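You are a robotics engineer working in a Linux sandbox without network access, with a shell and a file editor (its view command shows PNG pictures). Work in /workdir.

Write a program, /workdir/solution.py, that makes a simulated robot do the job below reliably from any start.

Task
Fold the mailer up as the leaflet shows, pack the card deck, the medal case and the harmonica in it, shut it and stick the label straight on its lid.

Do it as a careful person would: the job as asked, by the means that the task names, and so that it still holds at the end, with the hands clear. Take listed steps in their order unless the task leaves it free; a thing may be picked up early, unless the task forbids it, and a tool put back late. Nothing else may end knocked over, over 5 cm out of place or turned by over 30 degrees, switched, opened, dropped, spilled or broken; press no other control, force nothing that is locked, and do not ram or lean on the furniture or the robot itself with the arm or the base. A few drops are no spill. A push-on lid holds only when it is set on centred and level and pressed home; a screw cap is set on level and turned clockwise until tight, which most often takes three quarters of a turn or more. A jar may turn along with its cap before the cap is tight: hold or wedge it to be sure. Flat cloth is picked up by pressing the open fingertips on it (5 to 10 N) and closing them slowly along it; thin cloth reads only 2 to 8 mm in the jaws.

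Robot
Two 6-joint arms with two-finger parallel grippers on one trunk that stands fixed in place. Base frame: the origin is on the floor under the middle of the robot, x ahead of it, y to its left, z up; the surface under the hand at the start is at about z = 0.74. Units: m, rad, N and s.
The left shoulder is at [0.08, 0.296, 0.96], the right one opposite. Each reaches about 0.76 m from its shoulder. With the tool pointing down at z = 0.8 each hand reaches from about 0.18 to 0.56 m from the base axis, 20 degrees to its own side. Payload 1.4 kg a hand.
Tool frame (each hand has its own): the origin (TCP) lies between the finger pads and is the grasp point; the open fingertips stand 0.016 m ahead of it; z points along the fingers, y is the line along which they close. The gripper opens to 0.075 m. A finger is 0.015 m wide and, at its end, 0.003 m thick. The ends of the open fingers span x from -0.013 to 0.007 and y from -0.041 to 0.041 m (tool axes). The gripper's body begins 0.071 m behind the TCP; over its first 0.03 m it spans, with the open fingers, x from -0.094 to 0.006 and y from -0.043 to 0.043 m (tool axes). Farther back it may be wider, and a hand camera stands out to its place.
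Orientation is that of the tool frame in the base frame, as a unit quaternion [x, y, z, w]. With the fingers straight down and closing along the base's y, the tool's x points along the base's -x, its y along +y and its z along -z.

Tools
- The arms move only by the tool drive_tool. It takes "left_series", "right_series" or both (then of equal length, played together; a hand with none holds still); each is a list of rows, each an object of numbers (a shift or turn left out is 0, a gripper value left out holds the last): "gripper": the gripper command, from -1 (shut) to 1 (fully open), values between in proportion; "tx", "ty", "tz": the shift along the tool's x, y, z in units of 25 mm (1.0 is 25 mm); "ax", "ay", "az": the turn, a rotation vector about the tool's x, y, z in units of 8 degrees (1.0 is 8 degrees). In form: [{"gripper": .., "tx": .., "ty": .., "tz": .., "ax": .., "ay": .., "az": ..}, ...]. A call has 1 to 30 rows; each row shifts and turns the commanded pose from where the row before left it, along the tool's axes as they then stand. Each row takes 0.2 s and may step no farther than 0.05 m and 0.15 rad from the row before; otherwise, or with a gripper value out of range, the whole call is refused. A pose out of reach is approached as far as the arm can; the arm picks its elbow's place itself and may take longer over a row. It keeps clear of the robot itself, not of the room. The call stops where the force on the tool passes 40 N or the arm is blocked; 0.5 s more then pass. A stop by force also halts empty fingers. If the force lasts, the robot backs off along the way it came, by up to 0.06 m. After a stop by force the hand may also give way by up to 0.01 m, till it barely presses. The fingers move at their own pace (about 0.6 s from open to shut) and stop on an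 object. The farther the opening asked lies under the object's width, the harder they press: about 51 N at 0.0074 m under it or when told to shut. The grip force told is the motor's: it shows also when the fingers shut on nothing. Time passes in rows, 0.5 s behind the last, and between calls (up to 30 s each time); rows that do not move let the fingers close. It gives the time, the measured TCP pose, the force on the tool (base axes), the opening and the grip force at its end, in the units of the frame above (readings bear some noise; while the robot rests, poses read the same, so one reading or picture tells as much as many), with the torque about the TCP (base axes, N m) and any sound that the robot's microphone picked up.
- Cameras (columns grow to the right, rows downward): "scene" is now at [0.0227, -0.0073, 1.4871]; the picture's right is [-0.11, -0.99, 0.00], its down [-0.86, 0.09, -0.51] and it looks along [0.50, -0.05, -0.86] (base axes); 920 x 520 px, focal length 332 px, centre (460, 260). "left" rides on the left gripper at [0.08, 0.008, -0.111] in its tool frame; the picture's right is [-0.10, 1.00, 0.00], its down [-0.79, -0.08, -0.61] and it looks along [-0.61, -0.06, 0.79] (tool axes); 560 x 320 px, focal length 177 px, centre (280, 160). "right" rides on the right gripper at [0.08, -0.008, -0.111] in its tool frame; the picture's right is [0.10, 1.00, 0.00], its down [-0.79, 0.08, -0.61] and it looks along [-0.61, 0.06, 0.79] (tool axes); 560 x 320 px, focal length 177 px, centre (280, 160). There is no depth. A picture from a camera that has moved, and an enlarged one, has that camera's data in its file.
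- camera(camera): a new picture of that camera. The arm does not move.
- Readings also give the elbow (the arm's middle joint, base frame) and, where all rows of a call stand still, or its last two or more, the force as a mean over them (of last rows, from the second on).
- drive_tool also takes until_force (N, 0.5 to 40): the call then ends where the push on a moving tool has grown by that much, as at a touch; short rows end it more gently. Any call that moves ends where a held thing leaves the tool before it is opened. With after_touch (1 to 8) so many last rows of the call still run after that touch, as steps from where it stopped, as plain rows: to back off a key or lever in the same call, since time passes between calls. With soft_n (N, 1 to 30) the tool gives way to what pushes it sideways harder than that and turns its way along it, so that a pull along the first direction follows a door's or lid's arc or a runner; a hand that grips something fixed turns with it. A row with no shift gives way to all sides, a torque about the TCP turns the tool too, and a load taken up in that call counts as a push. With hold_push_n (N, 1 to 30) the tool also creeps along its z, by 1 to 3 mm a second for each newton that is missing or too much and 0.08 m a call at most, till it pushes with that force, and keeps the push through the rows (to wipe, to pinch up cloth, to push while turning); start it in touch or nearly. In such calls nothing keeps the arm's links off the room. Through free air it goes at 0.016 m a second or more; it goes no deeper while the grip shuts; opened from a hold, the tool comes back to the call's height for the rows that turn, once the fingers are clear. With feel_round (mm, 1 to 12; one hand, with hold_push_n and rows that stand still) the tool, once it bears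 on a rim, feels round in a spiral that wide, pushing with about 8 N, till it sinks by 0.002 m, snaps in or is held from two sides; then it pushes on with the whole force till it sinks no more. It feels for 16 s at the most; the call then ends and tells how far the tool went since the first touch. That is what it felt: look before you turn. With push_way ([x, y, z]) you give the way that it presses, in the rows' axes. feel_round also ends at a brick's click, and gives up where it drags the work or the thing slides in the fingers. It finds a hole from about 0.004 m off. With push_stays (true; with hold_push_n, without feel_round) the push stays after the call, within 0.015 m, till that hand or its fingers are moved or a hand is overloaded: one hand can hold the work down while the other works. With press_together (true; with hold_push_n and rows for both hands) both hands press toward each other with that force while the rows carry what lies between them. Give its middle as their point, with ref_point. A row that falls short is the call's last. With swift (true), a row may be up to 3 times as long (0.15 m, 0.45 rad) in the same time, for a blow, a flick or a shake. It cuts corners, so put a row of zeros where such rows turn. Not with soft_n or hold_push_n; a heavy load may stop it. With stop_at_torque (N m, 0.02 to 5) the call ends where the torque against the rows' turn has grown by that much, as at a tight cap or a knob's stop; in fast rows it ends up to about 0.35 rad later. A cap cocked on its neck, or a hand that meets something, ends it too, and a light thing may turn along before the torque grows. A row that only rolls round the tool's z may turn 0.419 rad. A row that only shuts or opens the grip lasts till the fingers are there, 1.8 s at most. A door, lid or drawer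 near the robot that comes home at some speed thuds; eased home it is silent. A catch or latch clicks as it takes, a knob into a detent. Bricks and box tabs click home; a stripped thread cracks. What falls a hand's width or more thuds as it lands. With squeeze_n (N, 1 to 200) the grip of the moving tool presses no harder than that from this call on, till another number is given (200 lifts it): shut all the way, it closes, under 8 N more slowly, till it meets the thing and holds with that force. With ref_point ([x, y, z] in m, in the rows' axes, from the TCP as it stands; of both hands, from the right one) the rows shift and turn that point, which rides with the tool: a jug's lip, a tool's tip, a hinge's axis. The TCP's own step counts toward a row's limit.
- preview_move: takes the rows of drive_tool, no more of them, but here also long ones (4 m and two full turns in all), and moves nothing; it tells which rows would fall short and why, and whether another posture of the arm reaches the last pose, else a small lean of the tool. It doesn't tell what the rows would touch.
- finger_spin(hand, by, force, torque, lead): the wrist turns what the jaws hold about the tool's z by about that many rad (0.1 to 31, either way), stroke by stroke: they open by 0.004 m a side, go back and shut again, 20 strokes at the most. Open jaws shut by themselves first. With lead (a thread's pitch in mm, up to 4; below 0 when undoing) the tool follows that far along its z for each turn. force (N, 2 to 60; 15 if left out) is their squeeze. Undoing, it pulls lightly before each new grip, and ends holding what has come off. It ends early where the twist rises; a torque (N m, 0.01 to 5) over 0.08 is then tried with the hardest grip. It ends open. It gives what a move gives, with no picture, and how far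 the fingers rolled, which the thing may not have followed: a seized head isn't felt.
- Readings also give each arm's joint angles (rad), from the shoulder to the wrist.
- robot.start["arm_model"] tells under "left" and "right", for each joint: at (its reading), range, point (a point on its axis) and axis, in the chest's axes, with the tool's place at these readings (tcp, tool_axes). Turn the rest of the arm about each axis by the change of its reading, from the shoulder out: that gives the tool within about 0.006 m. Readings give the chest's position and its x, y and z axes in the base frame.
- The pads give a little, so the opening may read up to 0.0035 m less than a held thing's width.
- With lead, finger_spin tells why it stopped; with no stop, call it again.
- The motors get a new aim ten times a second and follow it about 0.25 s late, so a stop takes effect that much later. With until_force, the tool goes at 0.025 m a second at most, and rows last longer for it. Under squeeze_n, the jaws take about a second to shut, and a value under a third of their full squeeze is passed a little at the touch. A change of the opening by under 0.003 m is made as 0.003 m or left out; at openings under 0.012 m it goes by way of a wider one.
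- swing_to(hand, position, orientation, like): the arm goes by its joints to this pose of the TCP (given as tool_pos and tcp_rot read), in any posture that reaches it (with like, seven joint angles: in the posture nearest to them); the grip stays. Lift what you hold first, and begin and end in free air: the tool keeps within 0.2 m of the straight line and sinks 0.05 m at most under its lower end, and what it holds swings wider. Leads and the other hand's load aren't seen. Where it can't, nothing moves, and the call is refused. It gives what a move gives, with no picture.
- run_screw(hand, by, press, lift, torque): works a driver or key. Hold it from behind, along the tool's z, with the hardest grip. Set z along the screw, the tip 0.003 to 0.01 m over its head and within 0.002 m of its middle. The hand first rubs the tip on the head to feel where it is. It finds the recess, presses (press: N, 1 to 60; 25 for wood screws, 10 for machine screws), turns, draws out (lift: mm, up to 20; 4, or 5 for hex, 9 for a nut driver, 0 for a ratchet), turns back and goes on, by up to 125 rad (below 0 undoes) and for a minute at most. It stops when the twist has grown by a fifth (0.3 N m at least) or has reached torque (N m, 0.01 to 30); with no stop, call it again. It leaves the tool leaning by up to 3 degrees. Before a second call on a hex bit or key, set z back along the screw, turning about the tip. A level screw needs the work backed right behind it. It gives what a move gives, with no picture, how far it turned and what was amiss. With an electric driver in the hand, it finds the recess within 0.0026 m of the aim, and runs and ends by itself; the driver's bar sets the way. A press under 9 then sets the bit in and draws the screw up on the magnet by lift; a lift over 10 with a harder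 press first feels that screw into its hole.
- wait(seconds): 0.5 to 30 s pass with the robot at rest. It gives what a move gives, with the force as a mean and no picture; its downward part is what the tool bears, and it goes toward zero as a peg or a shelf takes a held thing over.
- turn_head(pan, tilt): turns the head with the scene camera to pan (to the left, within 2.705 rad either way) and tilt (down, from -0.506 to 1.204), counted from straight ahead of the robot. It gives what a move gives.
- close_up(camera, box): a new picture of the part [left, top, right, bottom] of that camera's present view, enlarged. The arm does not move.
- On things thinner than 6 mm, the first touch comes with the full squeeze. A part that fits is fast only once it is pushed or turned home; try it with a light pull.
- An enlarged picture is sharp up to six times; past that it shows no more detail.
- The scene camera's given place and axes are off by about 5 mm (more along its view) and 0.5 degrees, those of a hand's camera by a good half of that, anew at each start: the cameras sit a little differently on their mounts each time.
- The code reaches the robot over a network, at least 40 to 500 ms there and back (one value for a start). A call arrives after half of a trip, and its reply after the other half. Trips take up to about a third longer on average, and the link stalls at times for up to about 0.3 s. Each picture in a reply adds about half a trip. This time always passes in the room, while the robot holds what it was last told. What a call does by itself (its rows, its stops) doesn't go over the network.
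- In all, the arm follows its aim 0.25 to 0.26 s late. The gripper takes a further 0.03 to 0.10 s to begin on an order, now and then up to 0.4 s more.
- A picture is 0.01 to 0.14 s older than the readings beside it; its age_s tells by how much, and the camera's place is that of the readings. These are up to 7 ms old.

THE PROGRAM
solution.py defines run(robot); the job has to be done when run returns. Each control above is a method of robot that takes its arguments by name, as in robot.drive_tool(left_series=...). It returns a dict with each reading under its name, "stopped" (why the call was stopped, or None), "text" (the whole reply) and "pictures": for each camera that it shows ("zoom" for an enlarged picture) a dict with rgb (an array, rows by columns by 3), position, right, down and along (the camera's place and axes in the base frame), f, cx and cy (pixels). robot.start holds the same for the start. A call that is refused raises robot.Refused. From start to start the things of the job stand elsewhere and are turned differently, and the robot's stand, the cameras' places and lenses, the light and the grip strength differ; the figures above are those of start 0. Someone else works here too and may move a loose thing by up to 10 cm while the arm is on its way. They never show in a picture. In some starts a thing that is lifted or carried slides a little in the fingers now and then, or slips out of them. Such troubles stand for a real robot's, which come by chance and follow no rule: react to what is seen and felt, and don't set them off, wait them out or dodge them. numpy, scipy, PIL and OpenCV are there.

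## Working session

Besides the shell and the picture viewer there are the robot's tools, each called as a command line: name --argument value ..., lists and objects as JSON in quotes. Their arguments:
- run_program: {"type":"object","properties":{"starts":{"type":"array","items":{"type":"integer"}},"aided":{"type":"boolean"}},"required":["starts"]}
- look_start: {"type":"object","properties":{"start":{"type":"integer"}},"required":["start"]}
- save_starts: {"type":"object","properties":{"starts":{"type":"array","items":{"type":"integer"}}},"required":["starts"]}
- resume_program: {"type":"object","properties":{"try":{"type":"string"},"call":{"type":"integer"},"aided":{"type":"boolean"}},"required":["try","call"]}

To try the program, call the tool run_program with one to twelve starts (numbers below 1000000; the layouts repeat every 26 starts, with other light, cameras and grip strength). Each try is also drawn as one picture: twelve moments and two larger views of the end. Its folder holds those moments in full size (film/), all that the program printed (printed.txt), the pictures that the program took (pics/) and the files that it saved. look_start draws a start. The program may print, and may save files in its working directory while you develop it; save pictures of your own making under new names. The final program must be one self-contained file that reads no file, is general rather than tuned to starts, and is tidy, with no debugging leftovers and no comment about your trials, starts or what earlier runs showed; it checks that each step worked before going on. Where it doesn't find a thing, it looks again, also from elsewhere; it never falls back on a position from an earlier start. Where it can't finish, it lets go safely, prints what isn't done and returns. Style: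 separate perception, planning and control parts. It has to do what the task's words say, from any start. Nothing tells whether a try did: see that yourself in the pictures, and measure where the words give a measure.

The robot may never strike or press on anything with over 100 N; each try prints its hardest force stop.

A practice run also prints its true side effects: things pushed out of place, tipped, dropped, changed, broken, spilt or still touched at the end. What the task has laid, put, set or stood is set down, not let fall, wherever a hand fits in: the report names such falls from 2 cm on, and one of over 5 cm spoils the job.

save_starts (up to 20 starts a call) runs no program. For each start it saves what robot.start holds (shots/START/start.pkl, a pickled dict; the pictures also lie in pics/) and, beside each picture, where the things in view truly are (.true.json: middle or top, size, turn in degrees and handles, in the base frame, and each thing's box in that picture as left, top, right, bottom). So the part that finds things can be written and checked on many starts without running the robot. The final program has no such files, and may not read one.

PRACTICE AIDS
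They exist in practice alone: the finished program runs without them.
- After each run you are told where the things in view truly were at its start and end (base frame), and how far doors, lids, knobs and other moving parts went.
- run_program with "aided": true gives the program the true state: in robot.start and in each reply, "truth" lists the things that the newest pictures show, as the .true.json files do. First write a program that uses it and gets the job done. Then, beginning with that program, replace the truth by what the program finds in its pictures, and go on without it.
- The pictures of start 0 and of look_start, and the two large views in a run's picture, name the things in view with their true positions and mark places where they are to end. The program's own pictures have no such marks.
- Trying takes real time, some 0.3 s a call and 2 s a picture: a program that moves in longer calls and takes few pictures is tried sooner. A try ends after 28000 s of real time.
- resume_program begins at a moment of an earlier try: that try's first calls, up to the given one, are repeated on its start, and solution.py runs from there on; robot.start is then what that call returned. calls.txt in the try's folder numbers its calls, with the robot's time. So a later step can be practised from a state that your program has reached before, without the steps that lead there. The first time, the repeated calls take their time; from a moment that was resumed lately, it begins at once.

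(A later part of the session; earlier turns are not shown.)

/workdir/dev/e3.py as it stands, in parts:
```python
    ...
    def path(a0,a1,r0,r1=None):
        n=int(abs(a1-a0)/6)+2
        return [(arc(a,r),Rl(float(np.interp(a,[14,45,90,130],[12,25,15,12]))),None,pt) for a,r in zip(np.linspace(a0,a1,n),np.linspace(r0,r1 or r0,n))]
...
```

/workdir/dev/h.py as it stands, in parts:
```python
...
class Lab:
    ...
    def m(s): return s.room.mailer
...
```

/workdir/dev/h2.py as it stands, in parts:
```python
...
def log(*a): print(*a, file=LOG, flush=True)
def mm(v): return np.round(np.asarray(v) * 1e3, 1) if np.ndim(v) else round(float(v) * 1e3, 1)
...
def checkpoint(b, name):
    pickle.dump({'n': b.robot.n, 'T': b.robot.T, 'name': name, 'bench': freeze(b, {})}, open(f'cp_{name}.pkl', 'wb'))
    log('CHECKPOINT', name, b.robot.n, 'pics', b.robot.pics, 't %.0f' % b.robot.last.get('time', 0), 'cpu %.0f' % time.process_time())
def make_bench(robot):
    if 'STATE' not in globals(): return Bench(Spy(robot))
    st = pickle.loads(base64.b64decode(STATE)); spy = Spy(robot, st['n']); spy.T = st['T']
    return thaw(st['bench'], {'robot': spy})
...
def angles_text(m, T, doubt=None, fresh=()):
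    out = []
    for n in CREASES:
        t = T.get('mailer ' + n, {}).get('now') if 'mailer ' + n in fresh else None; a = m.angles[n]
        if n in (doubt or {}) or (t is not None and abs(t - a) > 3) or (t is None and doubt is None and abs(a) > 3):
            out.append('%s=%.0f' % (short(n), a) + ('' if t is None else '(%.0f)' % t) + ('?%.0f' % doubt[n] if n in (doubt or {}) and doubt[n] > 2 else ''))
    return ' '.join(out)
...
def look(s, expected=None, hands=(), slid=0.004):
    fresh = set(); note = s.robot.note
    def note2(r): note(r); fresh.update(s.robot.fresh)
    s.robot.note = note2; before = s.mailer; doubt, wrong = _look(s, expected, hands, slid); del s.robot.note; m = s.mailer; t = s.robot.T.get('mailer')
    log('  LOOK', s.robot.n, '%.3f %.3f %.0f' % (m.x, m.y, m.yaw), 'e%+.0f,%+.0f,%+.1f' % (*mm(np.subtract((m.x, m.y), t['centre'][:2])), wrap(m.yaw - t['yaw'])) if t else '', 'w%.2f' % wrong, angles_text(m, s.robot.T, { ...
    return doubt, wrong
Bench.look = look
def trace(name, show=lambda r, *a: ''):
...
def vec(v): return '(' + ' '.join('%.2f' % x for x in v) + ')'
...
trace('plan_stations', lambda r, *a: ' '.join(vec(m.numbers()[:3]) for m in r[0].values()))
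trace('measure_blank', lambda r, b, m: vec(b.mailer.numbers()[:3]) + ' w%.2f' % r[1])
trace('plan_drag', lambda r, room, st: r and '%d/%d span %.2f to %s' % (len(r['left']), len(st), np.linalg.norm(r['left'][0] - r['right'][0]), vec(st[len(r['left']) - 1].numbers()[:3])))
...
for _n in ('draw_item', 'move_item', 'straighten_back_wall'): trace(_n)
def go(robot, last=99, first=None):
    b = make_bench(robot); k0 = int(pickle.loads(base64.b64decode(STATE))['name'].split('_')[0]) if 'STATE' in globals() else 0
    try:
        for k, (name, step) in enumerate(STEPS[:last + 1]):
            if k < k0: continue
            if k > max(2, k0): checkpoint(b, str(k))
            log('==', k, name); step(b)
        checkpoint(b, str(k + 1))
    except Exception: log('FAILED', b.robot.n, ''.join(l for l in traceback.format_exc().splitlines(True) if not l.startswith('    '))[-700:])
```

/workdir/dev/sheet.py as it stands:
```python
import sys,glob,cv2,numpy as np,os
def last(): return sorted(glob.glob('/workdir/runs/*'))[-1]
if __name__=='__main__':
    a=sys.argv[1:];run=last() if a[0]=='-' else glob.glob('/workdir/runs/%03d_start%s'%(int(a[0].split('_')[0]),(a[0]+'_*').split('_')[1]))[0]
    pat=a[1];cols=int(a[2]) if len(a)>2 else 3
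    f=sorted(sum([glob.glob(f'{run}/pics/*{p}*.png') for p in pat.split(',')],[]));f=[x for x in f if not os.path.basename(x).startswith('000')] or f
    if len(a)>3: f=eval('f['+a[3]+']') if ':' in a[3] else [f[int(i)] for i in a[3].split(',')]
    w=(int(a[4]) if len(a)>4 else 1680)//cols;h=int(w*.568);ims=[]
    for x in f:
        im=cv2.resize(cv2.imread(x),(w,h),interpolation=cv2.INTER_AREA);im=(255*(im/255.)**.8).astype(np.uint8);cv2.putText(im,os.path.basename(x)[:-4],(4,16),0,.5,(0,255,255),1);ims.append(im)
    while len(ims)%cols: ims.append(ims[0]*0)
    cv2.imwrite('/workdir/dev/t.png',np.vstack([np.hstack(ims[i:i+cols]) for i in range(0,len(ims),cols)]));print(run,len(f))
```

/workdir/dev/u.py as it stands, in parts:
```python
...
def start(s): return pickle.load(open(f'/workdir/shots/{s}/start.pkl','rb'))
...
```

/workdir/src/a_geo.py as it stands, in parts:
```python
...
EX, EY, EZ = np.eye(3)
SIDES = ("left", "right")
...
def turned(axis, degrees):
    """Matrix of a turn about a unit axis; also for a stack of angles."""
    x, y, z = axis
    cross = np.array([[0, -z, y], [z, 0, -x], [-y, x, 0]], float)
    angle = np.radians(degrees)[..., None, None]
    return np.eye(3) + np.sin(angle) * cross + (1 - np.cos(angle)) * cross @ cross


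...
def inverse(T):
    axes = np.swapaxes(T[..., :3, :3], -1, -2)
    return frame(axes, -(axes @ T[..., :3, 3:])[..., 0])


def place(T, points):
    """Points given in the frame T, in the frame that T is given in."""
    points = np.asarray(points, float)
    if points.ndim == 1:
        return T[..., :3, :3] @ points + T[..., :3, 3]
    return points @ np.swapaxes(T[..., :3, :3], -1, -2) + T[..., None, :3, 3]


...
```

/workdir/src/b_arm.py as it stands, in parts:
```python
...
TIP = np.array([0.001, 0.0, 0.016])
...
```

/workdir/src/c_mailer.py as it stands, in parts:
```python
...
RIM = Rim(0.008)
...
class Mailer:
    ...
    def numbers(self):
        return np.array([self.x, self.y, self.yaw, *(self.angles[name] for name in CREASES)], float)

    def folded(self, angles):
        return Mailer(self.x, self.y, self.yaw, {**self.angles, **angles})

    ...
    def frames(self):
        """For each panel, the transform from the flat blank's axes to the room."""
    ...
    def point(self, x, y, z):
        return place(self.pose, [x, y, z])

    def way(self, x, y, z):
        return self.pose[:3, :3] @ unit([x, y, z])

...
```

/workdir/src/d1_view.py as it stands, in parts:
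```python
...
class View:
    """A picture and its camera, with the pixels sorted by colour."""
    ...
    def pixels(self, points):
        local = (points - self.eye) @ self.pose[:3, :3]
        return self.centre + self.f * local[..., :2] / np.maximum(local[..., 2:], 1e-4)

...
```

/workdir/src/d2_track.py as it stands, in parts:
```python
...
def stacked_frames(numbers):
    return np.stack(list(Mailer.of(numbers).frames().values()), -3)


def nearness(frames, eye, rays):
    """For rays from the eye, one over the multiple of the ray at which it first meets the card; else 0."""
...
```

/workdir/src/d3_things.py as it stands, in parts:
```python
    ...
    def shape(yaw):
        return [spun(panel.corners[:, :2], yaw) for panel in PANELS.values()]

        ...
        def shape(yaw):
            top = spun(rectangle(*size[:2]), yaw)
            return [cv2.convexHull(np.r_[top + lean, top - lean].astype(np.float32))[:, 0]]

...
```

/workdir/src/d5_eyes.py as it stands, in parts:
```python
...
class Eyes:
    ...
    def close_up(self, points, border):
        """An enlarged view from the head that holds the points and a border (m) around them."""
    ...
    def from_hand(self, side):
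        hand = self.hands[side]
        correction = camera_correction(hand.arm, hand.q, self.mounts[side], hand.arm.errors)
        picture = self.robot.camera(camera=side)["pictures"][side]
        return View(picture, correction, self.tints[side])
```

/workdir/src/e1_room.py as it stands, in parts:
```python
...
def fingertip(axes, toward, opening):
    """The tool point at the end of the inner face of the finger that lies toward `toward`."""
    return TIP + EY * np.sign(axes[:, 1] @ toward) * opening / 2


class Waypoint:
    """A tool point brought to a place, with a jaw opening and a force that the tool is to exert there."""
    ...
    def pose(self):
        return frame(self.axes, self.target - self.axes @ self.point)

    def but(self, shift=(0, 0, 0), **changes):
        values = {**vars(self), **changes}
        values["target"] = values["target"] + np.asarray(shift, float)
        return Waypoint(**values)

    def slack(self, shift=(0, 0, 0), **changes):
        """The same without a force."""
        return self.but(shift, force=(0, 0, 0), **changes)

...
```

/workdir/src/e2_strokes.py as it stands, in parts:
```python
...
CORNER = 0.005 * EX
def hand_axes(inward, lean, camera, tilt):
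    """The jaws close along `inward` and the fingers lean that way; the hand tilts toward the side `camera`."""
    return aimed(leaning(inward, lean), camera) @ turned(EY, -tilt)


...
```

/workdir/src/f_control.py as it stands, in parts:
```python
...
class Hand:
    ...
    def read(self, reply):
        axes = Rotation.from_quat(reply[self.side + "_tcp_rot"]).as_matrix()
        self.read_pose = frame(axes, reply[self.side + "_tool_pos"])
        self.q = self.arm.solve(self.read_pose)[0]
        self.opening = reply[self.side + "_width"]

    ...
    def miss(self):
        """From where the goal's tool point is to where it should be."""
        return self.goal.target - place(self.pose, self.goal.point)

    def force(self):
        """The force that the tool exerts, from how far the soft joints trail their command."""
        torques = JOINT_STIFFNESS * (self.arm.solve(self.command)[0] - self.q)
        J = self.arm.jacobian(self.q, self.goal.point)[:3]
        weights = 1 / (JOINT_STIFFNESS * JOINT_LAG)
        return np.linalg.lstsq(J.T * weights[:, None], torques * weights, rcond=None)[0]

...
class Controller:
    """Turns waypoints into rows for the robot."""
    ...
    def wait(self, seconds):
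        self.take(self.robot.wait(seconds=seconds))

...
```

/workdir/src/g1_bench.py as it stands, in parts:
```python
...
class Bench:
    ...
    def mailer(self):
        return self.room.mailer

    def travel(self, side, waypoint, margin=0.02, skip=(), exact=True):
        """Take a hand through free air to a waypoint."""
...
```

```bash
cd /workdir; python3 - <<'EOF'
s=open('dev/h2.py').read()
s=s.replace("def go(robot,", '''_view = View.__init__
def view_init(s, picture, *a): _view(s, picture, *a); s.rgb = picture['rgb']; SHOWN.append(s); del SHOWN[:-3]
View.__init__ = view_init; SHOWN = []; BENCHES = []
def overlay(v, b):
    im = np.ascontiguousarray((255 * (v.rgb[..., ::-1] / 255.) ** .8).astype(np.uint8)); k = 920 / im.shape[1]; im = cv2.resize(im, (920, 520), interpolation=cv2.INTER_CUBIC)
    def dots(P, c):
        for p in v.pixels(P[(P - v.eye) @ v.pose[:3, 2] > .02]): cv2.circle(im, tuple(int(x) for x in np.clip((p + .5) * k, -9, 999)), 1, c, -1)
    F = stacked_frames(b.mailer.numbers()); P = np.einsum('nij,nj->ni', F[RIM.panel][:, :3, :3], RIM.points) + F[RIM.panel][:, :3, 3]
    dots(P[nearness(F, v.eye, P - v.eye) < 1 + .004 / np.linalg.norm(P - v.eye, axis=1)], (255, 255, 0))
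    for h in b.hands.values(): dots(place(h.pose, [TIP + [x, y * h.opening / 2, 0] for x in (-.005, 0, .005) for y in (-1, 1)]), (0, 0, 255))
    return im
def keep(b, count):
    if not isinstance(b.robot._r.start.get('truth'), type(None)) or 1:
        for i, v in enumerate(SHOWN[-count:]): cv2.imwrite('ov_%03d_%d.jpg' % (b.robot.n, i), overlay(v, b), [1, 85])
def snap(b, *cams):
    for c in cams: b.eyes.from_hand(c) if c in SIDES else b.eyes.close_up(b.mailer.point(0, 0, .05), .16) if isinstance(c, str) else b.eyes.close_up(c, .06)
    keep(b, len(cams)); log('  SNAP', b.robot.n, angles_text(b.mailer, b.robot.T, None, b.robot.fresh))
def st(b, side, tag=''):
    h = b.hands[side]; I = inverse(b.mailer.pose); r = lambda v: '(' + ' '.join('%.0f' % x for x in v) + ')'
    log(f"   {b.robot.n:3d} {tag} {side[0]} at{r(1e3 * place(I, place(h.pose, h.goal.point)))} miss{r(1e3 * I[:3, :3] @ h.miss())} F{r(I[:3, :3] @ h.force())} w{h.opening * 1e3:.0f}")
_follow = Controller.follow; VERBOSE = [0]
def follow(s, pace=0.008, **paths):
    _follow(s, pace, **paths)
    if VERBOSE[0] and BENCHES:
        name = [f.name for f in traceback.extract_stack() if f.name not in ('follow', 'move', 'g')][-1]
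        for side in paths: st(BENCHES[-1], side, name)
Controller.follow = follow
def go(robot,''')
s=s.replace("    b = make_bench(robot); k0","    b = make_bench(robot); BENCHES.append(b); k0")
s=s.replace("    return doubt, wrong\nBench.look","    keep(s, 1 + len(hands))\n    return doubt, wrong\nBench.look")
s=s.replace("vec(b.mailer.numbers()[:3]) + ' w%.2f' % r[1])","'%.3f %.3f %.1f' % tuple(b.mailer.numbers()[:3]) + ' w%.2f' % r[1])")
s=s.replace("'%.3f %.3f %.0f' % (m.x, m.y, m.yaw)","'%.3f %.3f %.1f' % (m.x, m.y, m.yaw)")
open('dev/h2.py','w').write(s)
s=open('dev/sheet.py').read()
s=s.replace("glob.glob(f'{run}/pics/*{p}*.png')","glob.glob(f'{run}/ov_{p[2:]}*.jpg' if p[:2]=='ov' else f'{run}/pics/*{p}*.png')")
s=s.replace("im=(255*(im/255.)**.8).astype(np.uint8);","im=im if 'ov_' in x else (255*(im/255.)**.8).astype(np.uint8);")
open('dev/sheet.py','w').write(s)
EOF
cat > exp/t1.py <<'EOF'
_m = Controller.move
def move(s, side, *path, pace=.008):
    _m(s, side, *path, pace=pace)
    if traceback.extract_stack()[-2].name == 'catch_edge': snap(BENCHES[-1], side)
Controller.move = move
def lift_wall(bench, wall, f=lift_wall):
    if wall == 'front wall': checkpoint(bench, '5_f')
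    f(bench, wall)
def run(robot): VERBOSE[0] = 1; go(robot, 5)
EOF
dev/mk t1 65_12:5
```

```text
resume runs/065_start12 call 112
```

resume_program --try "runs/065_start12" --call 112 --aided true

```text
start 12: the program ran to its end; ended at 406 s after 86 calls; force stops 0; side effects: keepsake box is still touched; picture: runs/066_start12/film.png
truly, at the start (base frame, m): mailer middle [0.41, 0.033, 0.741], turned -87.0 degrees; card deck middle [0.47, 0.441, 0.748], turned -139.0 degrees; mailer inside top [0.414, 0.033, 0.743], turned -87.0 degrees; medal case middle [0.597, 0.334, 0.748], turned -174.0 degrees; harmonica middle [0.296, -0.266, 0.748], turned -151.0 degrees; label middle [0.524, -0.319, 0.815], turned -88.0 degrees; mailer left front ear middle [0.31, 0.15, 0.741], turned to -0.0 degrees (shut 90.0, open 0.0); mailer left wall top middle [0.402, 0.208, 0.741], turned to 0.0 degrees (shut 90.0, open 0.0); mailer left inner wall middle [0.4, 0.247, 0.741], turned to 0.0 degrees (shut 90.0, open 0.0); mailer left outer wall middle [0.403, 0.168, 0.741], turned to -0.0 degrees (shut 90.0, open 0.0); mailer right front ear middle [0.321, -0.093, 0.741], turned to -0.0 degrees (shut 90.0, open 0.0); mailer front wall middle [0.315, 0.029, 0.741], turned to -0.0 degrees (shut 90.0, open 0.0); mailer left back ear middle [0.498, 0.159, 0.741], turned to 0.0 degrees (shut 90.0, open 0.0); mailer right outer wall middle [0.416, -0.102, 0.741], turned to -0.0 degrees (shut 90.0, open 0.0); mailer right wall top middle [0.418, -0.142, 0.741], turned to 0.0 degrees (shut 90.0, open 0.0); mailer back wall middle [0.505, 0.037, 0.741], turned to -0.0 degrees (shut 90.0, open 0.0)
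truly, at the end (base frame, m): mailer middle [0.416, 0.013, 0.741], turned -48.0 degrees; card deck middle [0.47, 0.441, 0.748], turned -139.0 degrees; mailer inside top [0.419, 0.016, 0.743], turned -48.0 degrees; medal case middle [0.597, 0.334, 0.748], turned -174.0 degrees; harmonica middle [0.293, -0.297, 0.748], turned 180.0 degrees; label middle [0.524, -0.319, 0.815], turned -88.0 degrees; mailer back wall middle [0.482, 0.074, 0.761], turned to 32.8 degrees (shut 90.0, open 0.0); mailer front wall middle [0.345, -0.051, 0.742], turned to 0.0 degrees (shut 90.0, open 0.0); mailer left back ear middle [0.399, 0.163, 0.761], turned to 0.0 degrees (shut 90.0, open 0.0); mailer right front ear middle [0.428, -0.14, 0.742], turned to 0.0 degrees (shut 90.0, open 0.0); mailer left outer wall middle [0.325, 0.113, 0.742], turned to 0.0 degrees (shut 90.0, open 0.0); mailer right back ear middle [0.563, -0.017, 0.761], turned to -0.0 degrees (shut 90.0, open 0.0); mailer lid middle [0.54, 0.127, 0.812], turned to -0.1 degrees (shut 90.0, open 0.0); mailer right outer wall middle [0.507, -0.086, 0.742], turned to 0.0 degrees (shut 90.0, open 0.0); mailer left wall top middle [0.298, 0.142, 0.742], turned to 0.0 degrees (shut 90.0, open 0.0); mailer left front ear middle [0.264, 0.039, 0.742], turned to 0.0 degrees (shut 90.0, open 0.0)
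truly, parts that move: mailer left front ear turns from 90 (shut) to 0 (open) degrees: -0 at the start, -0 to -0 on the way, 0 at the end; mailer left wall top turns from 90 (shut) to 0 (open) degrees: 0 at the start, 0 to 0 on the way, 0 at the end; mailer left inner wall turns from 90 (shut) to 0 (open) degrees: 0 at the start, 0 to 0 on the way, -0 at the end; mailer left outer wall turns from 90 (shut) to 0 (open) degrees: -0 at the start, -0 to 0.1 on the way, 0 at the end; mailer right front ear turns from 90 (shut) to 0 (open) degrees: -0 at the start, -0 to -0 on the way, 0 at the end; mailer front wall turns from 90 (shut) to 0 (open) degrees: -0 at the start, -0 to 0.8 on the way, 0 at the end; mailer left back ear turns from 90 (shut) to 0 (open) degrees: 0 at the start, 0 to 0 on the way, 0 at the end; mailer right outer wall turns from 90 (shut) to 0 (open) degrees: -0 at the start, -0 to -0 on the way, 0 at the end
```

```bash
cd /workdir; head -60 runs/066_start12/log.txt; ls runs/066_start12 | head -60 | tr '\n' ' '; python3 dev/sheet.py - ov 3 10:19 1400
```

```text
== 5 fold the long walls
  plan_hold  right F18
   116 press r at(-0 -45 0) miss(0 5 1) F(-0 1 -20) w0
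   119 catch_edge l at(-105 239 -3) miss(1 3 1) F(1 0 -4) w40
  SNAP 120 
   121 catch_edge l at(-102 230 -3) miss(-2 4 -0) F(1 -5 0) w40
  SNAP 122 
   124 catch_edge l at(-105 50 158) miss(1 7 -2) F(0 -0 -0) w40
  SNAP 125 BW=-0(3)
   126 back_off l at(-104 232 129) miss(-0 1 0) F(-1 -0 1) w40
  LOOK 128 0.415 0.005 -51.3 e+8,-4,-0.3 w0.33 BW=3(3)
   131 catch_edge l at(-104 230 0) miss(0 1 2) F(-0 0 1) w40
  SNAP 132 
   133 catch_edge l at(-104 61 158) miss(-0 -0 -1) F(-1 -1 1) w40
  SNAP 134 BW=3(84) LID=-0(8) LLW=0(4)
   135 back_off l at(-104 231 122) miss(0 0 1) F(-1 -0 0) w40
  LOOK 137 0.415 0.005 -51.3 e+8,-3,-0.3 w0.33 BW=35(35)
   138 release r at(1 -65 35) miss(0 -1 0) F(0 -1 1) w0
  plan_hold  left F18
   143 press l at(-4 31 -1) miss(4 -1 3) F(1 -1 -19) w0
CHECKPOINT 5_f 143 pics 9 t 307 cpu 6
   146 catch_edge r at(40 -143 -3) miss(0 3 2) F(-0 -0 -2) w40
  SNAP 147 
   148 catch_edge r at(37 -126 -2) miss(3 -5 -1) F(1 6 -1) w41
  SNAP 149 
   150 catch_edge r at(39 -35 68) miss(1 -25 -16) F(-0 -0 -0) w40
  SNAP 151 
   152 back_off r at(42 -151 67) miss(-2 -1 -0) F(-1 -1 2) w40
  LOOK 154 0.419 0.007 -49.7 e+8,-3,+0.3 w0.19 FW=3(0)
   157 catch_edge r at(40 -145 -3) miss(0 6 5) F(-0 0 -2) w40
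  SNAP 158 FW=3(0)
   159 catch_edge r at(37 -126 -2) miss(3 -5 -1) F(1 6 -2) w41
  SNAP 160 FW=3(0)
   161 catch_edge r at(40 -35 66) miss(0 -26 -17) F(0 1 -1) w40
  SNAP 162 FW=3(0)
   163 back_off r at(39 -152 66) miss(1 0 -0) F(-0 -0 0) w40
  LOOK 165 0.421 0.009 -48.8 e+8,-3,+0.2 w0.19 FW=4(0)
   168 catch_edge r at(38 -147 -2) miss(2 7 6) F(0 0 -1) w40
  SNAP 169 FW=4(0)
   170 catch_edge r at(38 -70 18) miss(2 -61 -20) F(0 0 -0) w40
  SNAP 171 FW=4(0)
   172 catch_edge r at(40 19 66) miss(3 -23 -18) F(-0 -0 0) w40
  SNAP 173 FW=4(0)
   174 back_off r at(40 -152 67) miss(-1 -0 -1) F(-0 -0 0) w40
  LOOK 176 0.421 0.009 -48.8 e+8,-3,+0.2 w0.18 FW=4(0)
   179 catch_edge r at(39 -145 -2) miss(1 6 6) F(-0 -0 -1) w40
  SNAP 180 FW=4(0)
   181 catch_edge r at(39 -71 17) miss(1 -61 -20) F(-0 -0 2) w40
  SNAP 182 FW=4(-0)
   183 catch_edge r at(40 18 67) miss(3 -23 -18) F(0 2 -2) w40
  SNAP 184 FW=4(-0)
   185 back_off r at(39 -150 67) miss(-1 -2 -1) F(-0 0 -1) w40
  LOOK 187 0.421 0.008 -48.8 e+8,-4,+0.2 w0.18 FW=3(-0)
   190 catch_edge r at(39 -146 -3) miss(1 6 5) F(-0 0 -1) w40
  SNAP 191 FW=3(-0)
   192 catch_edge r at(37 -126 -1) miss(3 -5 -1) F(1 6 -0) w41
  SNAP 193 
   194 catch_edge r at(37 -35 66) miss(3 -26 -16) F(-0 -1 1) w40
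  SNAP 195 FW=3(0)
   196 back_off r at(38 -151 66) miss(1 -1 -0) F(0 -0 0) w40
calls.txt cp_5_f.pkl film film.png log.txt ov_120_0.jpg ov_122_0.jpg ov_125_0.jpg ov_128_0.jpg ov_128_1.jpg ov_132_0.jpg ov_134_0.jpg ov_137_0.jpg ov_137_1.jpg ov_147_0.jpg ov_149_0.jpg ov_151_0.jpg ov_154_0.jpg ov_154_1.jpg ov_158_0.jpg ov_160_0.jpg ov_162_0.jpg ov_165_0.jpg ov_165_1.jpg ov_169_0.jpg ov_171_0.jpg ov_173_0.jpg ov_176_0.jpg ov_176_1.jpg ov_180_0.jpg ov_182_0.jpg ov_184_0.jpg ov_187_0.jpg ov_187_1.jpg ov_191_0.jpg ov_193_0.jpg ov_195_0.jpg ov_198_0.jpg ov_198_1.jpg pics printed.txt solution.py /workdir/runs/066_start12 9
```

View /workdir/dev/t.png

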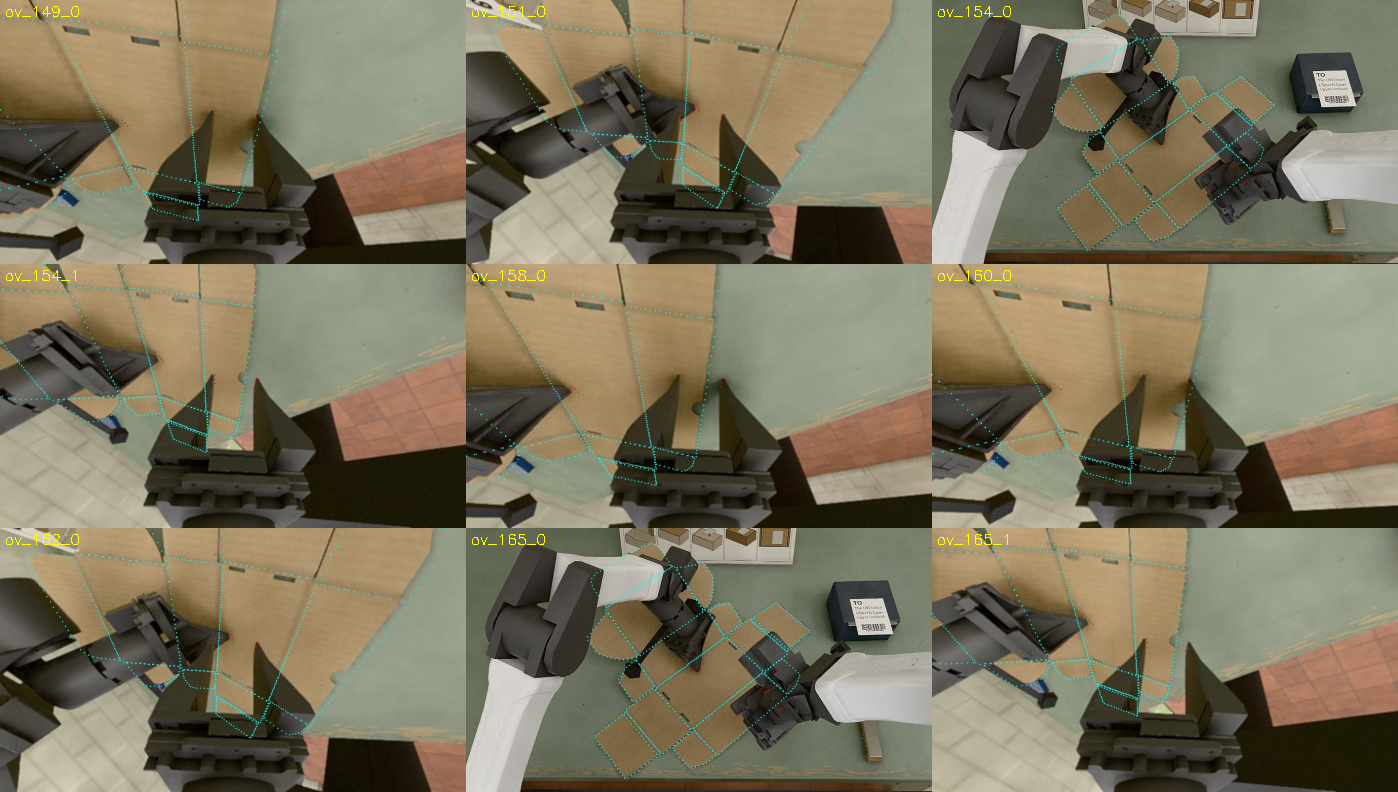

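```bash
cd /workdir; for f in runs/0[2-5]*_start*/log.txt; do if grep -q " push  *r" $f; then echo "## $f"; grep -h -B2 -A3 " push  *r" $f | grep -v "^--\|check" | cut -c1-190 | head -14; fi; done | head -120
```

```text
## runs/027_start12/log.txt
 45 hold       l at=[-84.8 -12.6  29.5] miss=[  4.8  12.6 -28. ] F=[  2.8   0.7 -34.3] Fr=[  2.8  -1.1 -34.6] w=0.0
 47 down       r at=[  69.4 -137.9    3.7] miss=[ 0.6 -0.6 -3.5] F=[-1.1  1.2 -7.6] Fr=[-1.1 -1.8 -6.4] w=39.8
 48 push       r at=[ 79.1 -77.6  20.9] miss=[ -9.1 -54.  -17.2] F=[-0.2  0.2  0.2] Fr=[ 0.2 -0.1  2.5] w=40.1
 49 lift       r at=[71.8  5.  73.4] miss=[ -1.8 -25.6 -17.6] F=[-0.   0.5 -0.8] Fr=[0.2 1.8 0.3] w=40.1
  LOOK 50  0.408 -0.003 -49.0 tilt 0 {'FW?': 1.3, 'BW': 163.4, 'LID': 23.7, 'LBE': -78.8, 'LLW': 1.5, 'RBE': -78.8}
 50            l at=[-84.7  -7.1  17. ] miss=[  3.5  17.6 -15.5] F=[  1.2   1.7 -27.6] Fr=[  1.5   1.  -28.8] w=0.0
 54 down       r at=[  69.3 -137.8    3.4] miss=[ 0.7 -0.7 -3.2] F=[-0.5  0.6 -6. ] Fr=[ 0.1  0.1 -6.4] w=39.8
 55 push       r at=[ 80.2 -79.2  18.7] miss=[-10.2 -52.4 -15.4] F=[0.  0.2 0.3] Fr=[2.3 3.8 0. ] w=40.1
 56 lift       r at=[72.   3.1 71.3] miss=[ -2.  -25.3 -15.9] F=[ 0.2 -0.6  0.6] Fr=[ 2.   5.7 -0.8] w=40.1
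  LOOK 57  0.408 -0.003 -49.0 tilt 0 {'FW?': 1.3, 'BW': 163.4, 'LID': 23.7, 'TF?': -1.4, 'LBE': -78.8, 'LLW': 1.5, 'RBE': -78.8}
 57            l at=[-84.5  -7.   17. ] miss=[  3.3  17.6 -15.5] F=[  1.2   1.7 -27.8] Fr=[  1.4   0.7 -29.7] w=0.0
 61 down       r at=[  69.7 -139.9    3.1] miss=[ 0.3  1.4 -3. ] F=[-0.7  0.9 -6.9] Fr=[ 1.5  1.7 -8.2] w=39.8
 62 push       r at=[ 79.2 -80.4  17.8] miss=[ -9.2 -51.1 -14.6] F=[ 0.3 -0.5  1.9] Fr=[ 0.9  1.2 -0.4] w=40.1
 63 lift       r at=[71.9 -0.1 71.9] miss=[ -1.9 -23.4 -16.7] F=[ 0.1 -0.5  0.5] Fr=[ 1.2  3.6 -0.5] w=40.1
## runs/032_start12/log.txt
 46 hold       l at=[-83.8 -15.5  -0.6] miss=[3.8 0.5 2.1] F=[ -0.3  -0.1 -16.5] Fr=[  0.1  -0.8 -19.2] w=0.0
 49 push       r at=[ 78.9 -72.3  14.4] miss=[ -8.9 -59.2 -16.6] F=[-0.2  0.2  0.9] Fr=[-0.5  0.9 -0.2] w=40.1
 50 lift       r at=[72.  14.1 67.9] miss=[ -2.  -24.8 -17.3] F=[ 0.1 -0.7  0.5] Fr=[ 1.2  3.5 -0.7] w=40.1
  LOOK 51  0.421 0.016 -42.0 tilt 0 {'BW': 82.9, 'LBE': -8.5, 'LLW?': 1.3, 'RBE': -8.5}
 51            l at=[-83.9 -17.   -0.4] miss=[ 5.2 -1.7  1.9] F=[ -0.1  -0.3 -16.8] Fr=[  1.   -0.3 -19.5] w=0.0
UNREACH right -0.04330168757536734 [-0.35  0.66  1.82  0.79  2.09  2.1 ]
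   TEXT 54 right hand out of reach, approached as far as the arm can: row 5 (row 5: joint 6 at its end (1 is at the shoulder); short by 0.006 m and 0.035 rad)
 56 push       r at=[ 76.  -82.   47.7] miss=[ -6.  -49.5 -37.4] F=[ 0.2 -5.5 10.5] Fr=[0.1 2.  0.7] w=40.1
 57 lift       r at=[ 72.7  -7.3 103.1] miss=[ -2.7 -13.1 -39.2] F=[-0.7 -4.6  3.6] Fr=[ 1.6  2.6 -0.1] w=40.1
  LOOK 58  0.421 0.016 -42.0 tilt 0 {'BW': 82.9, 'LBE': -8.5, 'LLW?': 1.3, 'RBE': -8.5}
 58            l at=[-83.8 -16.9  -0.4] miss=[ 5.2 -1.8  1.9] F=[ -0.1  -0.3 -16.8] Fr=[  0.   -0.8 -19.3] w=0.0
UNREACH right -0.04330168757536734 [-0.35  0.66  1.82  0.79  2.09  2.1 ]
 63 push       r at=[ 79.7 -53.2  15.6] miss=[ -9.7 -78.3 -15.3] F=[ 0.1 -7.6 11.3] Fr=[ 0.2  2.6 -0.4] w=40.1
 64 lift       r at=[76.2 47.5 68.1] miss=[ -6.2 -39.2 -14.1] F=[-0.7 -8.1  7.4] Fr=[ 3.5  5.3 -0.8] w=40.1
## runs/033_start12/log.txt
 39 push       r at=[  35.3 -126.4   -1.9] miss=[ 4.7 -5.1 -0.5] F=[ 0.5  5.9 -0.4] Fr=[ 0.6  5.7 -1. ] w=40.6
 40 lift       r at=[ 37.8 -34.   67.8] miss=[  2.2 -26.2 -16.1] F=[ 0.2  0.2 -0.6] Fr=[ 0.6  2.3 -0.2] w=40.1
  LOOK 41  0.418 0.005 -49.0 tilt 0 {'FW': 10.7, 'BW': 32.4, 'LLW?': 1.4}
 41            l at=[-23.9  27.6  -1.2] miss=[ 4.  -2.6  2.7] F=[  0.6  -2.7 -18.5] Fr=[ -0.2  -2.7 -18.2] w=0.0
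## runs/048_start12/log.txt
239 push       r at=[246.1  -4.1  -0.8] miss=[ 2.7  4.1 -0.2] F=[-4.7  1.5 -3.9] Fr=[-4.9  0.3 -0.7] w=48.0
240 lift       r at=[203.3  -3.7  86.8] miss=[ 3.1  3.7 -1.9] F=[-2.2  0.5 -0.1] Fr=[-2.1 -2.7  1.6] w=48.0
  LOOK 241 part 0.386 0.001 -90.0 tilt 0 {'FW': 88.6, 'BW': 89.7, 'LID': -3.2, 'LFE': 89.5, 'LBE': 89.5, 'LOW': 89.6, 'LWT': 90.8, 'LIW': 88.7, 'RFE?': 89.4, 'RBE?': 81.2, 'ROW': 27.0, 'RWT'
243 rolled     r at=[67.1 -1.7 63.2] miss=[-2.1  1.7 -0.6] F=[ 0.6  0.6 -6.6] Fr=[-1.   0.  -6.6] w=39.4
```

```bash
cd /workdir; cat > exp/t2.py <<'EOF'
def truth(b, side, name):
    b.robot.camera(camera=side); t = b.robot.fresh.get('mailer ' + name) or b.robot.fresh.get('mailer right front ear') 
    return '%.1f' % t['now'] if t and t['name'] == 'mailer ' + name else '?'
def trial(b, N, lean, tilt, skew, down, pace, top=12, x=.022):
    m = b.mailer.folded({'front wall': 0}); c = b.control; h = b.hands['right']; inward = m.way(0, 1, 0); out = -inward; path = []
    for a in np.linspace(0, top, 4):
        T = m.folded({'front wall': a}).frames()['front wall']; A = turned(EZ, skew) @ hand_axes(inward, lean, m.way(1, 0, 0), tilt)
        path.append(Waypoint(A, place(T, [x, -.1315, -.0015]), fingertip(A, out, .05) + CORNER * (tilt > 0), .05, T[:3, 2] * .22 * a / 14 / .0725 + N * T[:3, 1]))
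    f = path[0].slack(); b.travel('right', f.but(.007 * out + .012 * EZ))
    c.move('right', f.but(.007 * out), f.but(.007 * out, force=-3 * EZ), pace=.006); off = -h.miss()[2] * EZ
    c.move('right', f.but(off, force=N * inward - 3 * EZ), f.but(off, force=N * inward - down * EZ), pace=.006); ms = h.miss(); off -= out * (ms @ out)
    c.move('right', *[w.but(off) for w in path[1:]], pace=pace); r = [truth(b, 'right', 'front wall'), truth(b, 'right', 'front wall')]; c.wait(4); r.append(truth(b, 'right', 'front wall'))
    log('TRIAL N', N, 'lean', lean, 'tilt', tilt, 'skew', skew, 'down', down, 'pace', pace, r, 'off', mm(off[2]), mm(ms @ out), 'F', np.round(inverse(m.pose)[:3, :3] @ h.force(), 1), b.robot.T['mailer']['centre'], b.robot.T['mailer']['yaw'])
    c.move('right', path[-1].slack(), path[-1].slack(.02 * out + .01 * EZ), pace=.015)
def run(robot):
    b = make_bench(robot); BENCHES.append(b)
    for v in [(4.5, 10, 0, 0, .5, .01), (4.5, 10, 0, 6, .5, .01), (4.5, 10, 0, -6, .5, .01), (4.5, 10, 26, 0, .5, .01), (4.5, 10, 26, 6, .5, .01), (4.5, 10, 26, -6, .5, .01),
              (4.5, 4, 0, 0, .5, .01), (4.5, 18, 0, 0, .5, .01), (4.5, 4, 26, 0, .5, .01), (4.5, 18, 26, 0, .5, .01), (4.5, 10, 0, 0, 3, .03), (4.5, 10, 26, 0, 3, .03), (3, 10, 26, 0, .5, .01), (3, 10, 0, 0, .5, .01)]:
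        try: trial(b, *v)
        except Setback as e: log(v, e)
EOF
dev/mk t2 66:5_f
```

```text
resume runs/066_start12 call 143
```

resume_program --try "runs/066_start12" --call 143 --aided true

```text
start 12: the program ran to its end; ended at 527 s after 140 calls; force stops 0; side effects: keepsake box is still touched; picture: runs/067_start12/film.png
truly, at the start (base frame, m): mailer middle [0.41, 0.033, 0.741], turned -87.0 degrees; card deck middle [0.47, 0.441, 0.748], turned -139.0 degrees; mailer inside top [0.414, 0.033, 0.743], turned -87.0 degrees; medal case middle [0.597, 0.334, 0.748], turned -174.0 degrees; harmonica middle [0.296, -0.266, 0.748], turned -151.0 degrees; label middle [0.524, -0.319, 0.815], turned -88.0 degrees; mailer left front ear middle [0.31, 0.15, 0.741], turned to -0.0 degrees (shut 90.0, open 0.0); mailer left wall top middle [0.402, 0.208, 0.741], turned to 0.0 degrees (shut 90.0, open 0.0); mailer left inner wall middle [0.4, 0.247, 0.741], turned to 0.0 degrees (shut 90.0, open 0.0); mailer left outer wall middle [0.403, 0.168, 0.741], turned to -0.0 degrees (shut 90.0, open 0.0); mailer right front ear middle [0.321, -0.093, 0.741], turned to -0.0 degrees (shut 90.0, open 0.0); mailer front wall middle [0.315, 0.029, 0.741], turned to -0.0 degrees (shut 90.0, open 0.0); mailer left back ear middle [0.498, 0.159, 0.741], turned to 0.0 degrees (shut 90.0, open 0.0); mailer right outer wall middle [0.416, -0.102, 0.741], turned to -0.0 degrees (shut 90.0, open 0.0); mailer right wall top middle [0.418, -0.142, 0.741], turned to 0.0 degrees (shut 90.0, open 0.0); mailer back wall middle [0.505, 0.037, 0.741], turned to -0.0 degrees (shut 90.0, open 0.0)
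truly, at the end (base frame, m): mailer middle [0.408, 0.009, 0.741], turned -51.0 degrees; card deck middle [0.47, 0.441, 0.748], turned -139.0 degrees; mailer inside top [0.411, 0.011, 0.743], turned -51.0 degrees; medal case middle [0.597, 0.334, 0.748], turned -174.0 degrees; harmonica middle [0.293, -0.297, 0.748], turned 180.0 degrees; label middle [0.524, -0.319, 0.815], turned -88.0 degrees; mailer back wall middle [0.477, 0.065, 0.762], turned to 34.3 degrees (shut 90.0, open 0.0); mailer front wall middle [0.334, -0.052, 0.741], turned to -0.0 degrees (shut 90.0, open 0.0); mailer right front ear middle [0.412, -0.145, 0.742], turned to 0.0 degrees (shut 90.0, open 0.0); mailer left back ear middle [0.399, 0.158, 0.761], turned to 0.0 degrees (shut 90.0, open 0.0); mailer left outer wall middle [0.322, 0.113, 0.742], turned to 0.0 degrees (shut 90.0, open 0.0); mailer right back ear middle [0.553, -0.03, 0.761], turned to -0.0 degrees (shut 90.0, open 0.0); mailer lid middle [0.537, 0.114, 0.815], turned to 0.5 degrees (shut 90.0, open 0.0); mailer right outer wall middle [0.493, -0.096, 0.742], turned to 0.0 degrees (shut 90.0, open 0.0); mailer left front ear middle [0.258, 0.043, 0.742], turned to 0.0 degrees (shut 90.0, open 0.0); mailer left wall top middle [0.297, 0.144, 0.742], turned to -0.0 degrees (shut 90.0, open 0.0)
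truly, parts that move: mailer left front ear turns from 90 (shut) to 0 (open) degrees: -0 at the start, -0 to -0 on the way, 0 at the end; mailer left wall top turns from 90 (shut) to 0 (open) degrees: 0 at the start, 0 to 0 on the way, -0 at the end; mailer left inner wall turns from 90 (shut) to 0 (open) degrees: 0 at the start, 0 to 0 on the way, -0 at the end; mailer left outer wall turns from 90 (shut) to 0 (open) degrees: -0 at the start, -0 to 0.1 on the way, 0 at the end; mailer right front ear turns from 90 (shut) to 0 (open) degrees: -0 at the start, -0 to -0 on the way, 0 at the end; mailer front wall turns from 90 (shut) to 0 (open) degrees: -0 at the start, -0 to 11.6 on the way, -0 at the end; mailer left back ear turns from 90 (shut) to 0 (open) degrees: 0 at the start, 0 to 0 on the way, 0 at the end; mailer right outer wall turns from 90 (shut) to 0 (open) degrees: -0 at the start, -0 to -0 on the way, 0 at the end
```

```bash
cd /workdir; cat $(ls -d runs/* | tail -1)/log.txt | cut -c1-200
```

```text
TRIAL N 4.5 lean 10 tilt 0 skew 0 down 0.5 pace 0.01 ['11.6', '11.6', '11.6'] off -1.1 4.3 F [0.1 4.6 3.5] [0.407, 0.008, 0.742] -51.0
TRIAL N 4.5 lean 10 tilt 0 skew 6 down 0.5 pace 0.01 ['0.2', '0.2', '0.2'] off -1.0 3.9 F [0.1 0.3 1.2] [0.407, 0.008, 0.741] -51.0
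TRIAL N 4.5 lean 10 tilt 0 skew -6 down 0.5 pace 0.01 ['0.2', '0.2', '0.2'] off -0.9 3.8 F [0.6 0.1 0.2] [0.407, 0.008, 0.741] -51.0
TRIAL N 4.5 lean 10 tilt 26 skew 0 down 0.5 pace 0.01 ['0.1', '0.1', '0.1'] off -0.9 4.5 F [-0.2  0.1  0.5] [0.407, 0.008, 0.741] -51.0
TRIAL N 4.5 lean 10 tilt 26 skew 6 down 0.5 pace 0.01 ['0.1', '0.1', '0.1'] off -1.2 4.6 F [0.1 0.2 0.9] [0.407, 0.008, 0.741] -51.0
TRIAL N 4.5 lean 10 tilt 26 skew -6 down 0.5 pace 0.01 ['-0.0', '-0.0', '-0.0'] off -0.9 4.9 F [0.1 0.1 0.5] [0.407, 0.008, 0.741] -51.0
TRIAL N 4.5 lean 4 tilt 0 skew 0 down 0.5 pace 0.01 ['10.2', '10.2', '10.4'] off -1.1 4.4 F [0.5 5.1 2.5] [0.407, 0.008, 0.742] -51.0
TRIAL N 4.5 lean 18 tilt 0 skew 0 down 0.5 pace 0.01 ['0.1', '0.1', '0.1'] off -0.5 4.5 F [ 0.4  0.2 -0.3] [0.407, 0.008, 0.741] -51.0
TRIAL N 4.5 lean 4 tilt 26 skew 0 down 0.5 pace 0.01 ['0.1', '0.1', '0.1'] off -1.4 4.9 F [-0.1  0.1  1.6] [0.407, 0.008, 0.741] -51.0
TRIAL N 4.5 lean 18 tilt 26 skew 0 down 0.5 pace 0.01 ['0.3', '0.3', '0.3'] off -0.7 4.9 F [-0.4  0.8 -0.4] [0.407, 0.008, 0.741] -51.0
TRIAL N 4.5 lean 10 tilt 0 skew 0 down 3 pace 0.03 ['10.4', '10.4', '10.5'] off -1.2 4.5 F [0.2 4.8 3.3] [0.408, 0.008, 0.742] -51.0
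TRIAL N 4.5 lean 10 tilt 26 skew 0 down 3 pace 0.03 ['-0.0', '-0.0', '-0.0'] off -1.0 5.2 F [-0.3  0.4  1.6] [0.408, 0.009, 0.741] -51.0
TRIAL N 3 lean 10 tilt 26 skew 0 down 0.5 pace 0.01 ['0.5', '0.5', '0.5'] off -1.2 4.7 F [-0.7  1.  -2.1] [0.408, 0.009, 0.741] -51.0
TRIAL N 3 lean 10 tilt 0 skew 0 down 0.5 pace 0.01 ['-0.0', '-0.0', '-0.0'] off -0.9 4.8 F [0.6 0.3 0.1] [0.408, 0.009, 0.741] -51.0
```

```bash
cd /workdir; python3 - <<'EOF'
s=open('exp/t2.py').read()
s=s.replace("np.linspace(0, top, 4)","(0, 1.5, 3, 6, 9, 12)")
s=s.replace("""    c.move('right', *[w.but(off) for w in path[1:]], pace=pace); r = [truth(b, 'right', 'front wall'), truth(b, 'right', 'front wall')]; c.wait(4); r.append(truth(b, 'right', 'front wall'))
""","""    r = []
    for w in path[1:]:
        c.move('right', w.but(off), pace=pace); r.append((truth(b, 'right', 'front wall'), float(mm(h.miss() @ out))))
        if h.miss() @ out > .012: break
""")
s=s.replace(", 'F', np.round(inverse(m.pose)[:3, :3] @ h.force(), 1), b.robot.T['mailer']['centre'], b.robot.T['mailer']['yaw'])",")")
a=s.index("    for v in [");b=s.index("        try: trial")
s=s[:a]+"""    for v in [(4.5, 10, 0, 6), (4.5, 10, 0, -6), (4.5, 10, 26, 0), (4.5, 18, 0, 0), (4.5, 2, 0, 6), (4.5, 2, 0, -6), (4.5, 2, 0, 15), (4.5, -4, 0, 0), (4.5, -4, 26, 0), (4.5, 6, 10, 0), (4.5, 6, -10, 0), (4.5, 6, 0, 3), (4.5, 6, 0, -3), (3, 6, 0, 0)]:
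        v = (*v, .5, .01)
"""+s[b:]
open('exp/t2.py','w').write(s)
EOF
dev/mk t2 66:5_f
```

```text
resume runs/066_start12 call 143
```

resume_program --try "runs/066_start12" --call 143 --aided true

```text
start 12: the program ran to its end; ended at 499 s after 184 calls; force stops 0; side effects: keepsake box is still touched; picture: runs/068_start12/film.png
truly, at the start (base frame, m): mailer middle [0.41, 0.033, 0.741], turned -87.0 degrees; card deck middle [0.47, 0.441, 0.748], turned -139.0 degrees; mailer inside top [0.414, 0.033, 0.743], turned -87.0 degrees; medal case middle [0.597, 0.334, 0.748], turned -174.0 degrees; harmonica middle [0.296, -0.266, 0.748], turned -151.0 degrees; label middle [0.524, -0.319, 0.815], turned -88.0 degrees; mailer left front ear middle [0.31, 0.15, 0.741], turned to -0.0 degrees (shut 90.0, open 0.0); mailer left wall top middle [0.402, 0.208, 0.741], turned to 0.0 degrees (shut 90.0, open 0.0); mailer left inner wall middle [0.4, 0.247, 0.741], turned to 0.0 degrees (shut 90.0, open 0.0); mailer left outer wall middle [0.403, 0.168, 0.741], turned to -0.0 degrees (shut 90.0, open 0.0); mailer right front ear middle [0.321, -0.093, 0.741], turned to -0.0 degrees (shut 90.0, open 0.0); mailer front wall middle [0.315, 0.029, 0.741], turned to -0.0 degrees (shut 90.0, open 0.0); mailer left back ear middle [0.498, 0.159, 0.741], turned to 0.0 degrees (shut 90.0, open 0.0); mailer right outer wall middle [0.416, -0.102, 0.741], turned to -0.0 degrees (shut 90.0, open 0.0); mailer right wall top middle [0.418, -0.142, 0.741], turned to 0.0 degrees (shut 90.0, open 0.0); mailer back wall middle [0.505, 0.037, 0.741], turned to -0.0 degrees (shut 90.0, open 0.0)
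truly, at the end (base frame, m): mailer middle [0.408, 0.009, 0.741], turned -51.0 degrees; card deck middle [0.47, 0.441, 0.748], turned -139.0 degrees; mailer inside top [0.411, 0.011, 0.743], turned -51.0 degrees; harmonica middle [0.293, -0.297, 0.748], turned 180.0 degrees; label middle [0.524, -0.319, 0.815], turned -88.0 degrees; mailer back wall middle [0.477, 0.065, 0.762], turned to 34.5 degrees (shut 90.0, open 0.0); mailer front wall middle [0.334, -0.052, 0.742], turned to 0.1 degrees (shut 90.0, open 0.0); mailer right front ear middle [0.412, -0.145, 0.742], turned to 0.0 degrees (shut 90.0, open 0.0); mailer left back ear middle [0.399, 0.158, 0.761], turned to 0.0 degrees (shut 90.0, open 0.0); mailer left outer wall middle [0.322, 0.113, 0.742], turned to 0.1 degrees (shut 90.0, open 0.0); mailer right back ear middle [0.553, -0.03, 0.761], turned to -0.0 degrees (shut 90.0, open 0.0); mailer lid middle [0.537, 0.114, 0.816], turned to 0.5 degrees (shut 90.0, open 0.0); mailer right outer wall middle [0.493, -0.096, 0.742], turned to 0.0 degrees (shut 90.0, open 0.0); mailer left front ear middle [0.258, 0.043, 0.742], turned to 0.0 degrees (shut 90.0, open 0.0); mailer left wall top middle [0.297, 0.144, 0.742], turned to -0.0 degrees (shut 90.0, open 0.0); mailer left lid wing middle [0.464, 0.202, 0.816], turned to 1.3 degrees (shut 90.0, open 0.0)
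truly, parts that move: mailer left front ear turns from 90 (shut) to 0 (open) degrees: -0 at the start, -0 to -0 on the way, 0 at the end; mailer left wall top turns from 90 (shut) to 0 (open) degrees: 0 at the start, 0 to 0 on the way, -0 at the end; mailer left inner wall turns from 90 (shut) to 0 (open) degrees: 0 at the start, 0 to 0 on the way, 0 at the end; mailer left outer wall turns from 90 (shut) to 0 (open) degrees: -0 at the start, -0 to 0.1 on the way, 0.1 at the end; mailer right front ear turns from 90 (shut) to 0 (open) degrees: -0 at the start, -0 to -0 on the way, 0 at the end; mailer front wall turns from 90 (shut) to 0 (open) degrees: -0 at the start, -0 to 7.3 on the way, 0.1 at the end; mailer left back ear turns from 90 (shut) to 0 (open) degrees: 0 at the start, 0 to 0 on the way, 0 at the end; mailer right outer wall turns from 90 (shut) to 0 (open) degrees: -0 at the start, -0 to -0 on the way, 0 at the end
```

```bash
cd /workdir; cat $(ls -d runs/* | tail -1)/log.txt | cut -c1-200
```

```text
TRIAL N 4.5 lean 10 tilt 0 skew 6 down 0.5 pace 0.01 [('0.9', 0.2), ('1.6', 0.5), ('4.9', 0.5), ('0.1', 7.3), ('0.1', 50.4)] off -0.9 3.7
TRIAL N 4.5 lean 10 tilt 0 skew -6 down 0.5 pace 0.01 [('1.0', 0.4), ('2.1', 0.7), ('4.6', 0.5), ('7.0', 0.5), ('0.2', 49.6)] off -1.0 3.5
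TRIAL N 4.5 lean 10 tilt 26 skew 0 down 0.5 pace 0.01 [('0.5', 0.1), ('2.0', 0.7), ('4.7', 0.1), ('0.2', 28.3)] off -0.9 4.6
TRIAL N 4.5 lean 18 tilt 0 skew 0 down 0.5 pace 0.01 [('0.1', 0.2), ('2.2', 0.2), ('5.5', 0.5), ('0.1', 39.0)] off -0.6 4.4
TRIAL N 4.5 lean 2 tilt 0 skew 6 down 0.5 pace 0.01 [('0.7', 0.1), ('1.2', 0.3), ('4.9', 0.5), ('0.2', 36.0)] off -0.5 3.8
TRIAL N 4.5 lean 2 tilt 0 skew -6 down 0.5 pace 0.01 [('1.3', 0.4), ('3.0', 0.5), ('5.2', 0.6), ('0.2', 37.5)] off -0.2 3.5
TRIAL N 4.5 lean 2 tilt 0 skew 15 down 0.5 pace 0.01 [('1.0', -0.0), ('1.4', 0.4), ('4.5', 0.6), ('0.3', 35.3)] off -0.4 3.6
   TEXT 243 right hand out of reach, approached as far as the arm can: row 4 (row 4: the arm would meet the other arm; short by 0.005 m and 0.0 rad)
TRIAL N 4.5 lean -4 tilt 0 skew 0 down 0.5 pace 0.01 [('-0.0', 35.7)] off 4.6 38.9
TRIAL N 4.5 lean -4 tilt 26 skew 0 down 0.5 pace 0.01 [('-0.0', 40.7)] off 4.3 40.1
TRIAL N 4.5 lean 6 tilt 10 skew 0 down 0.5 pace 0.01 [('0.3', -0.0), ('1.3', -0.0), ('4.7', 0.3), ('7.1', 0.1), ('0.0', 16.3)] off -1.2 5.5
TRIAL N 4.5 lean 6 tilt -10 skew 0 down 0.5 pace 0.01 [('0.8', 0.5), ('1.5', 0.6), ('4.6', 0.5), ('0.1', 11.7), ('0.1', 44.0)] off 0.2 5.0
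TRIAL N 4.5 lean 6 tilt 0 skew 3 down 0.5 pace 0.01 [('0.9', 0.4), ('1.7', 0.5), ('5.2', 0.4), ('7.0', 0.2), ('0.2', 47.5)] off -1.2 5.0
TRIAL N 4.5 lean 6 tilt 0 skew -3 down 0.5 pace 0.01 [('0.8', 0.5), ('1.8', 0.4), ('4.8', 0.4), ('7.3', -0.1), ('0.1', 48.5)] off -1.3 5.1
TRIAL N 3 lean 6 tilt 0 skew 0 down 0.5 pace 0.01 [('0.8', 0.2), ('1.9', 0.4), ('4.9', 0.2), ('7.1', 0.4), ('0.1', 33.4)] off -1.3 4.6
```

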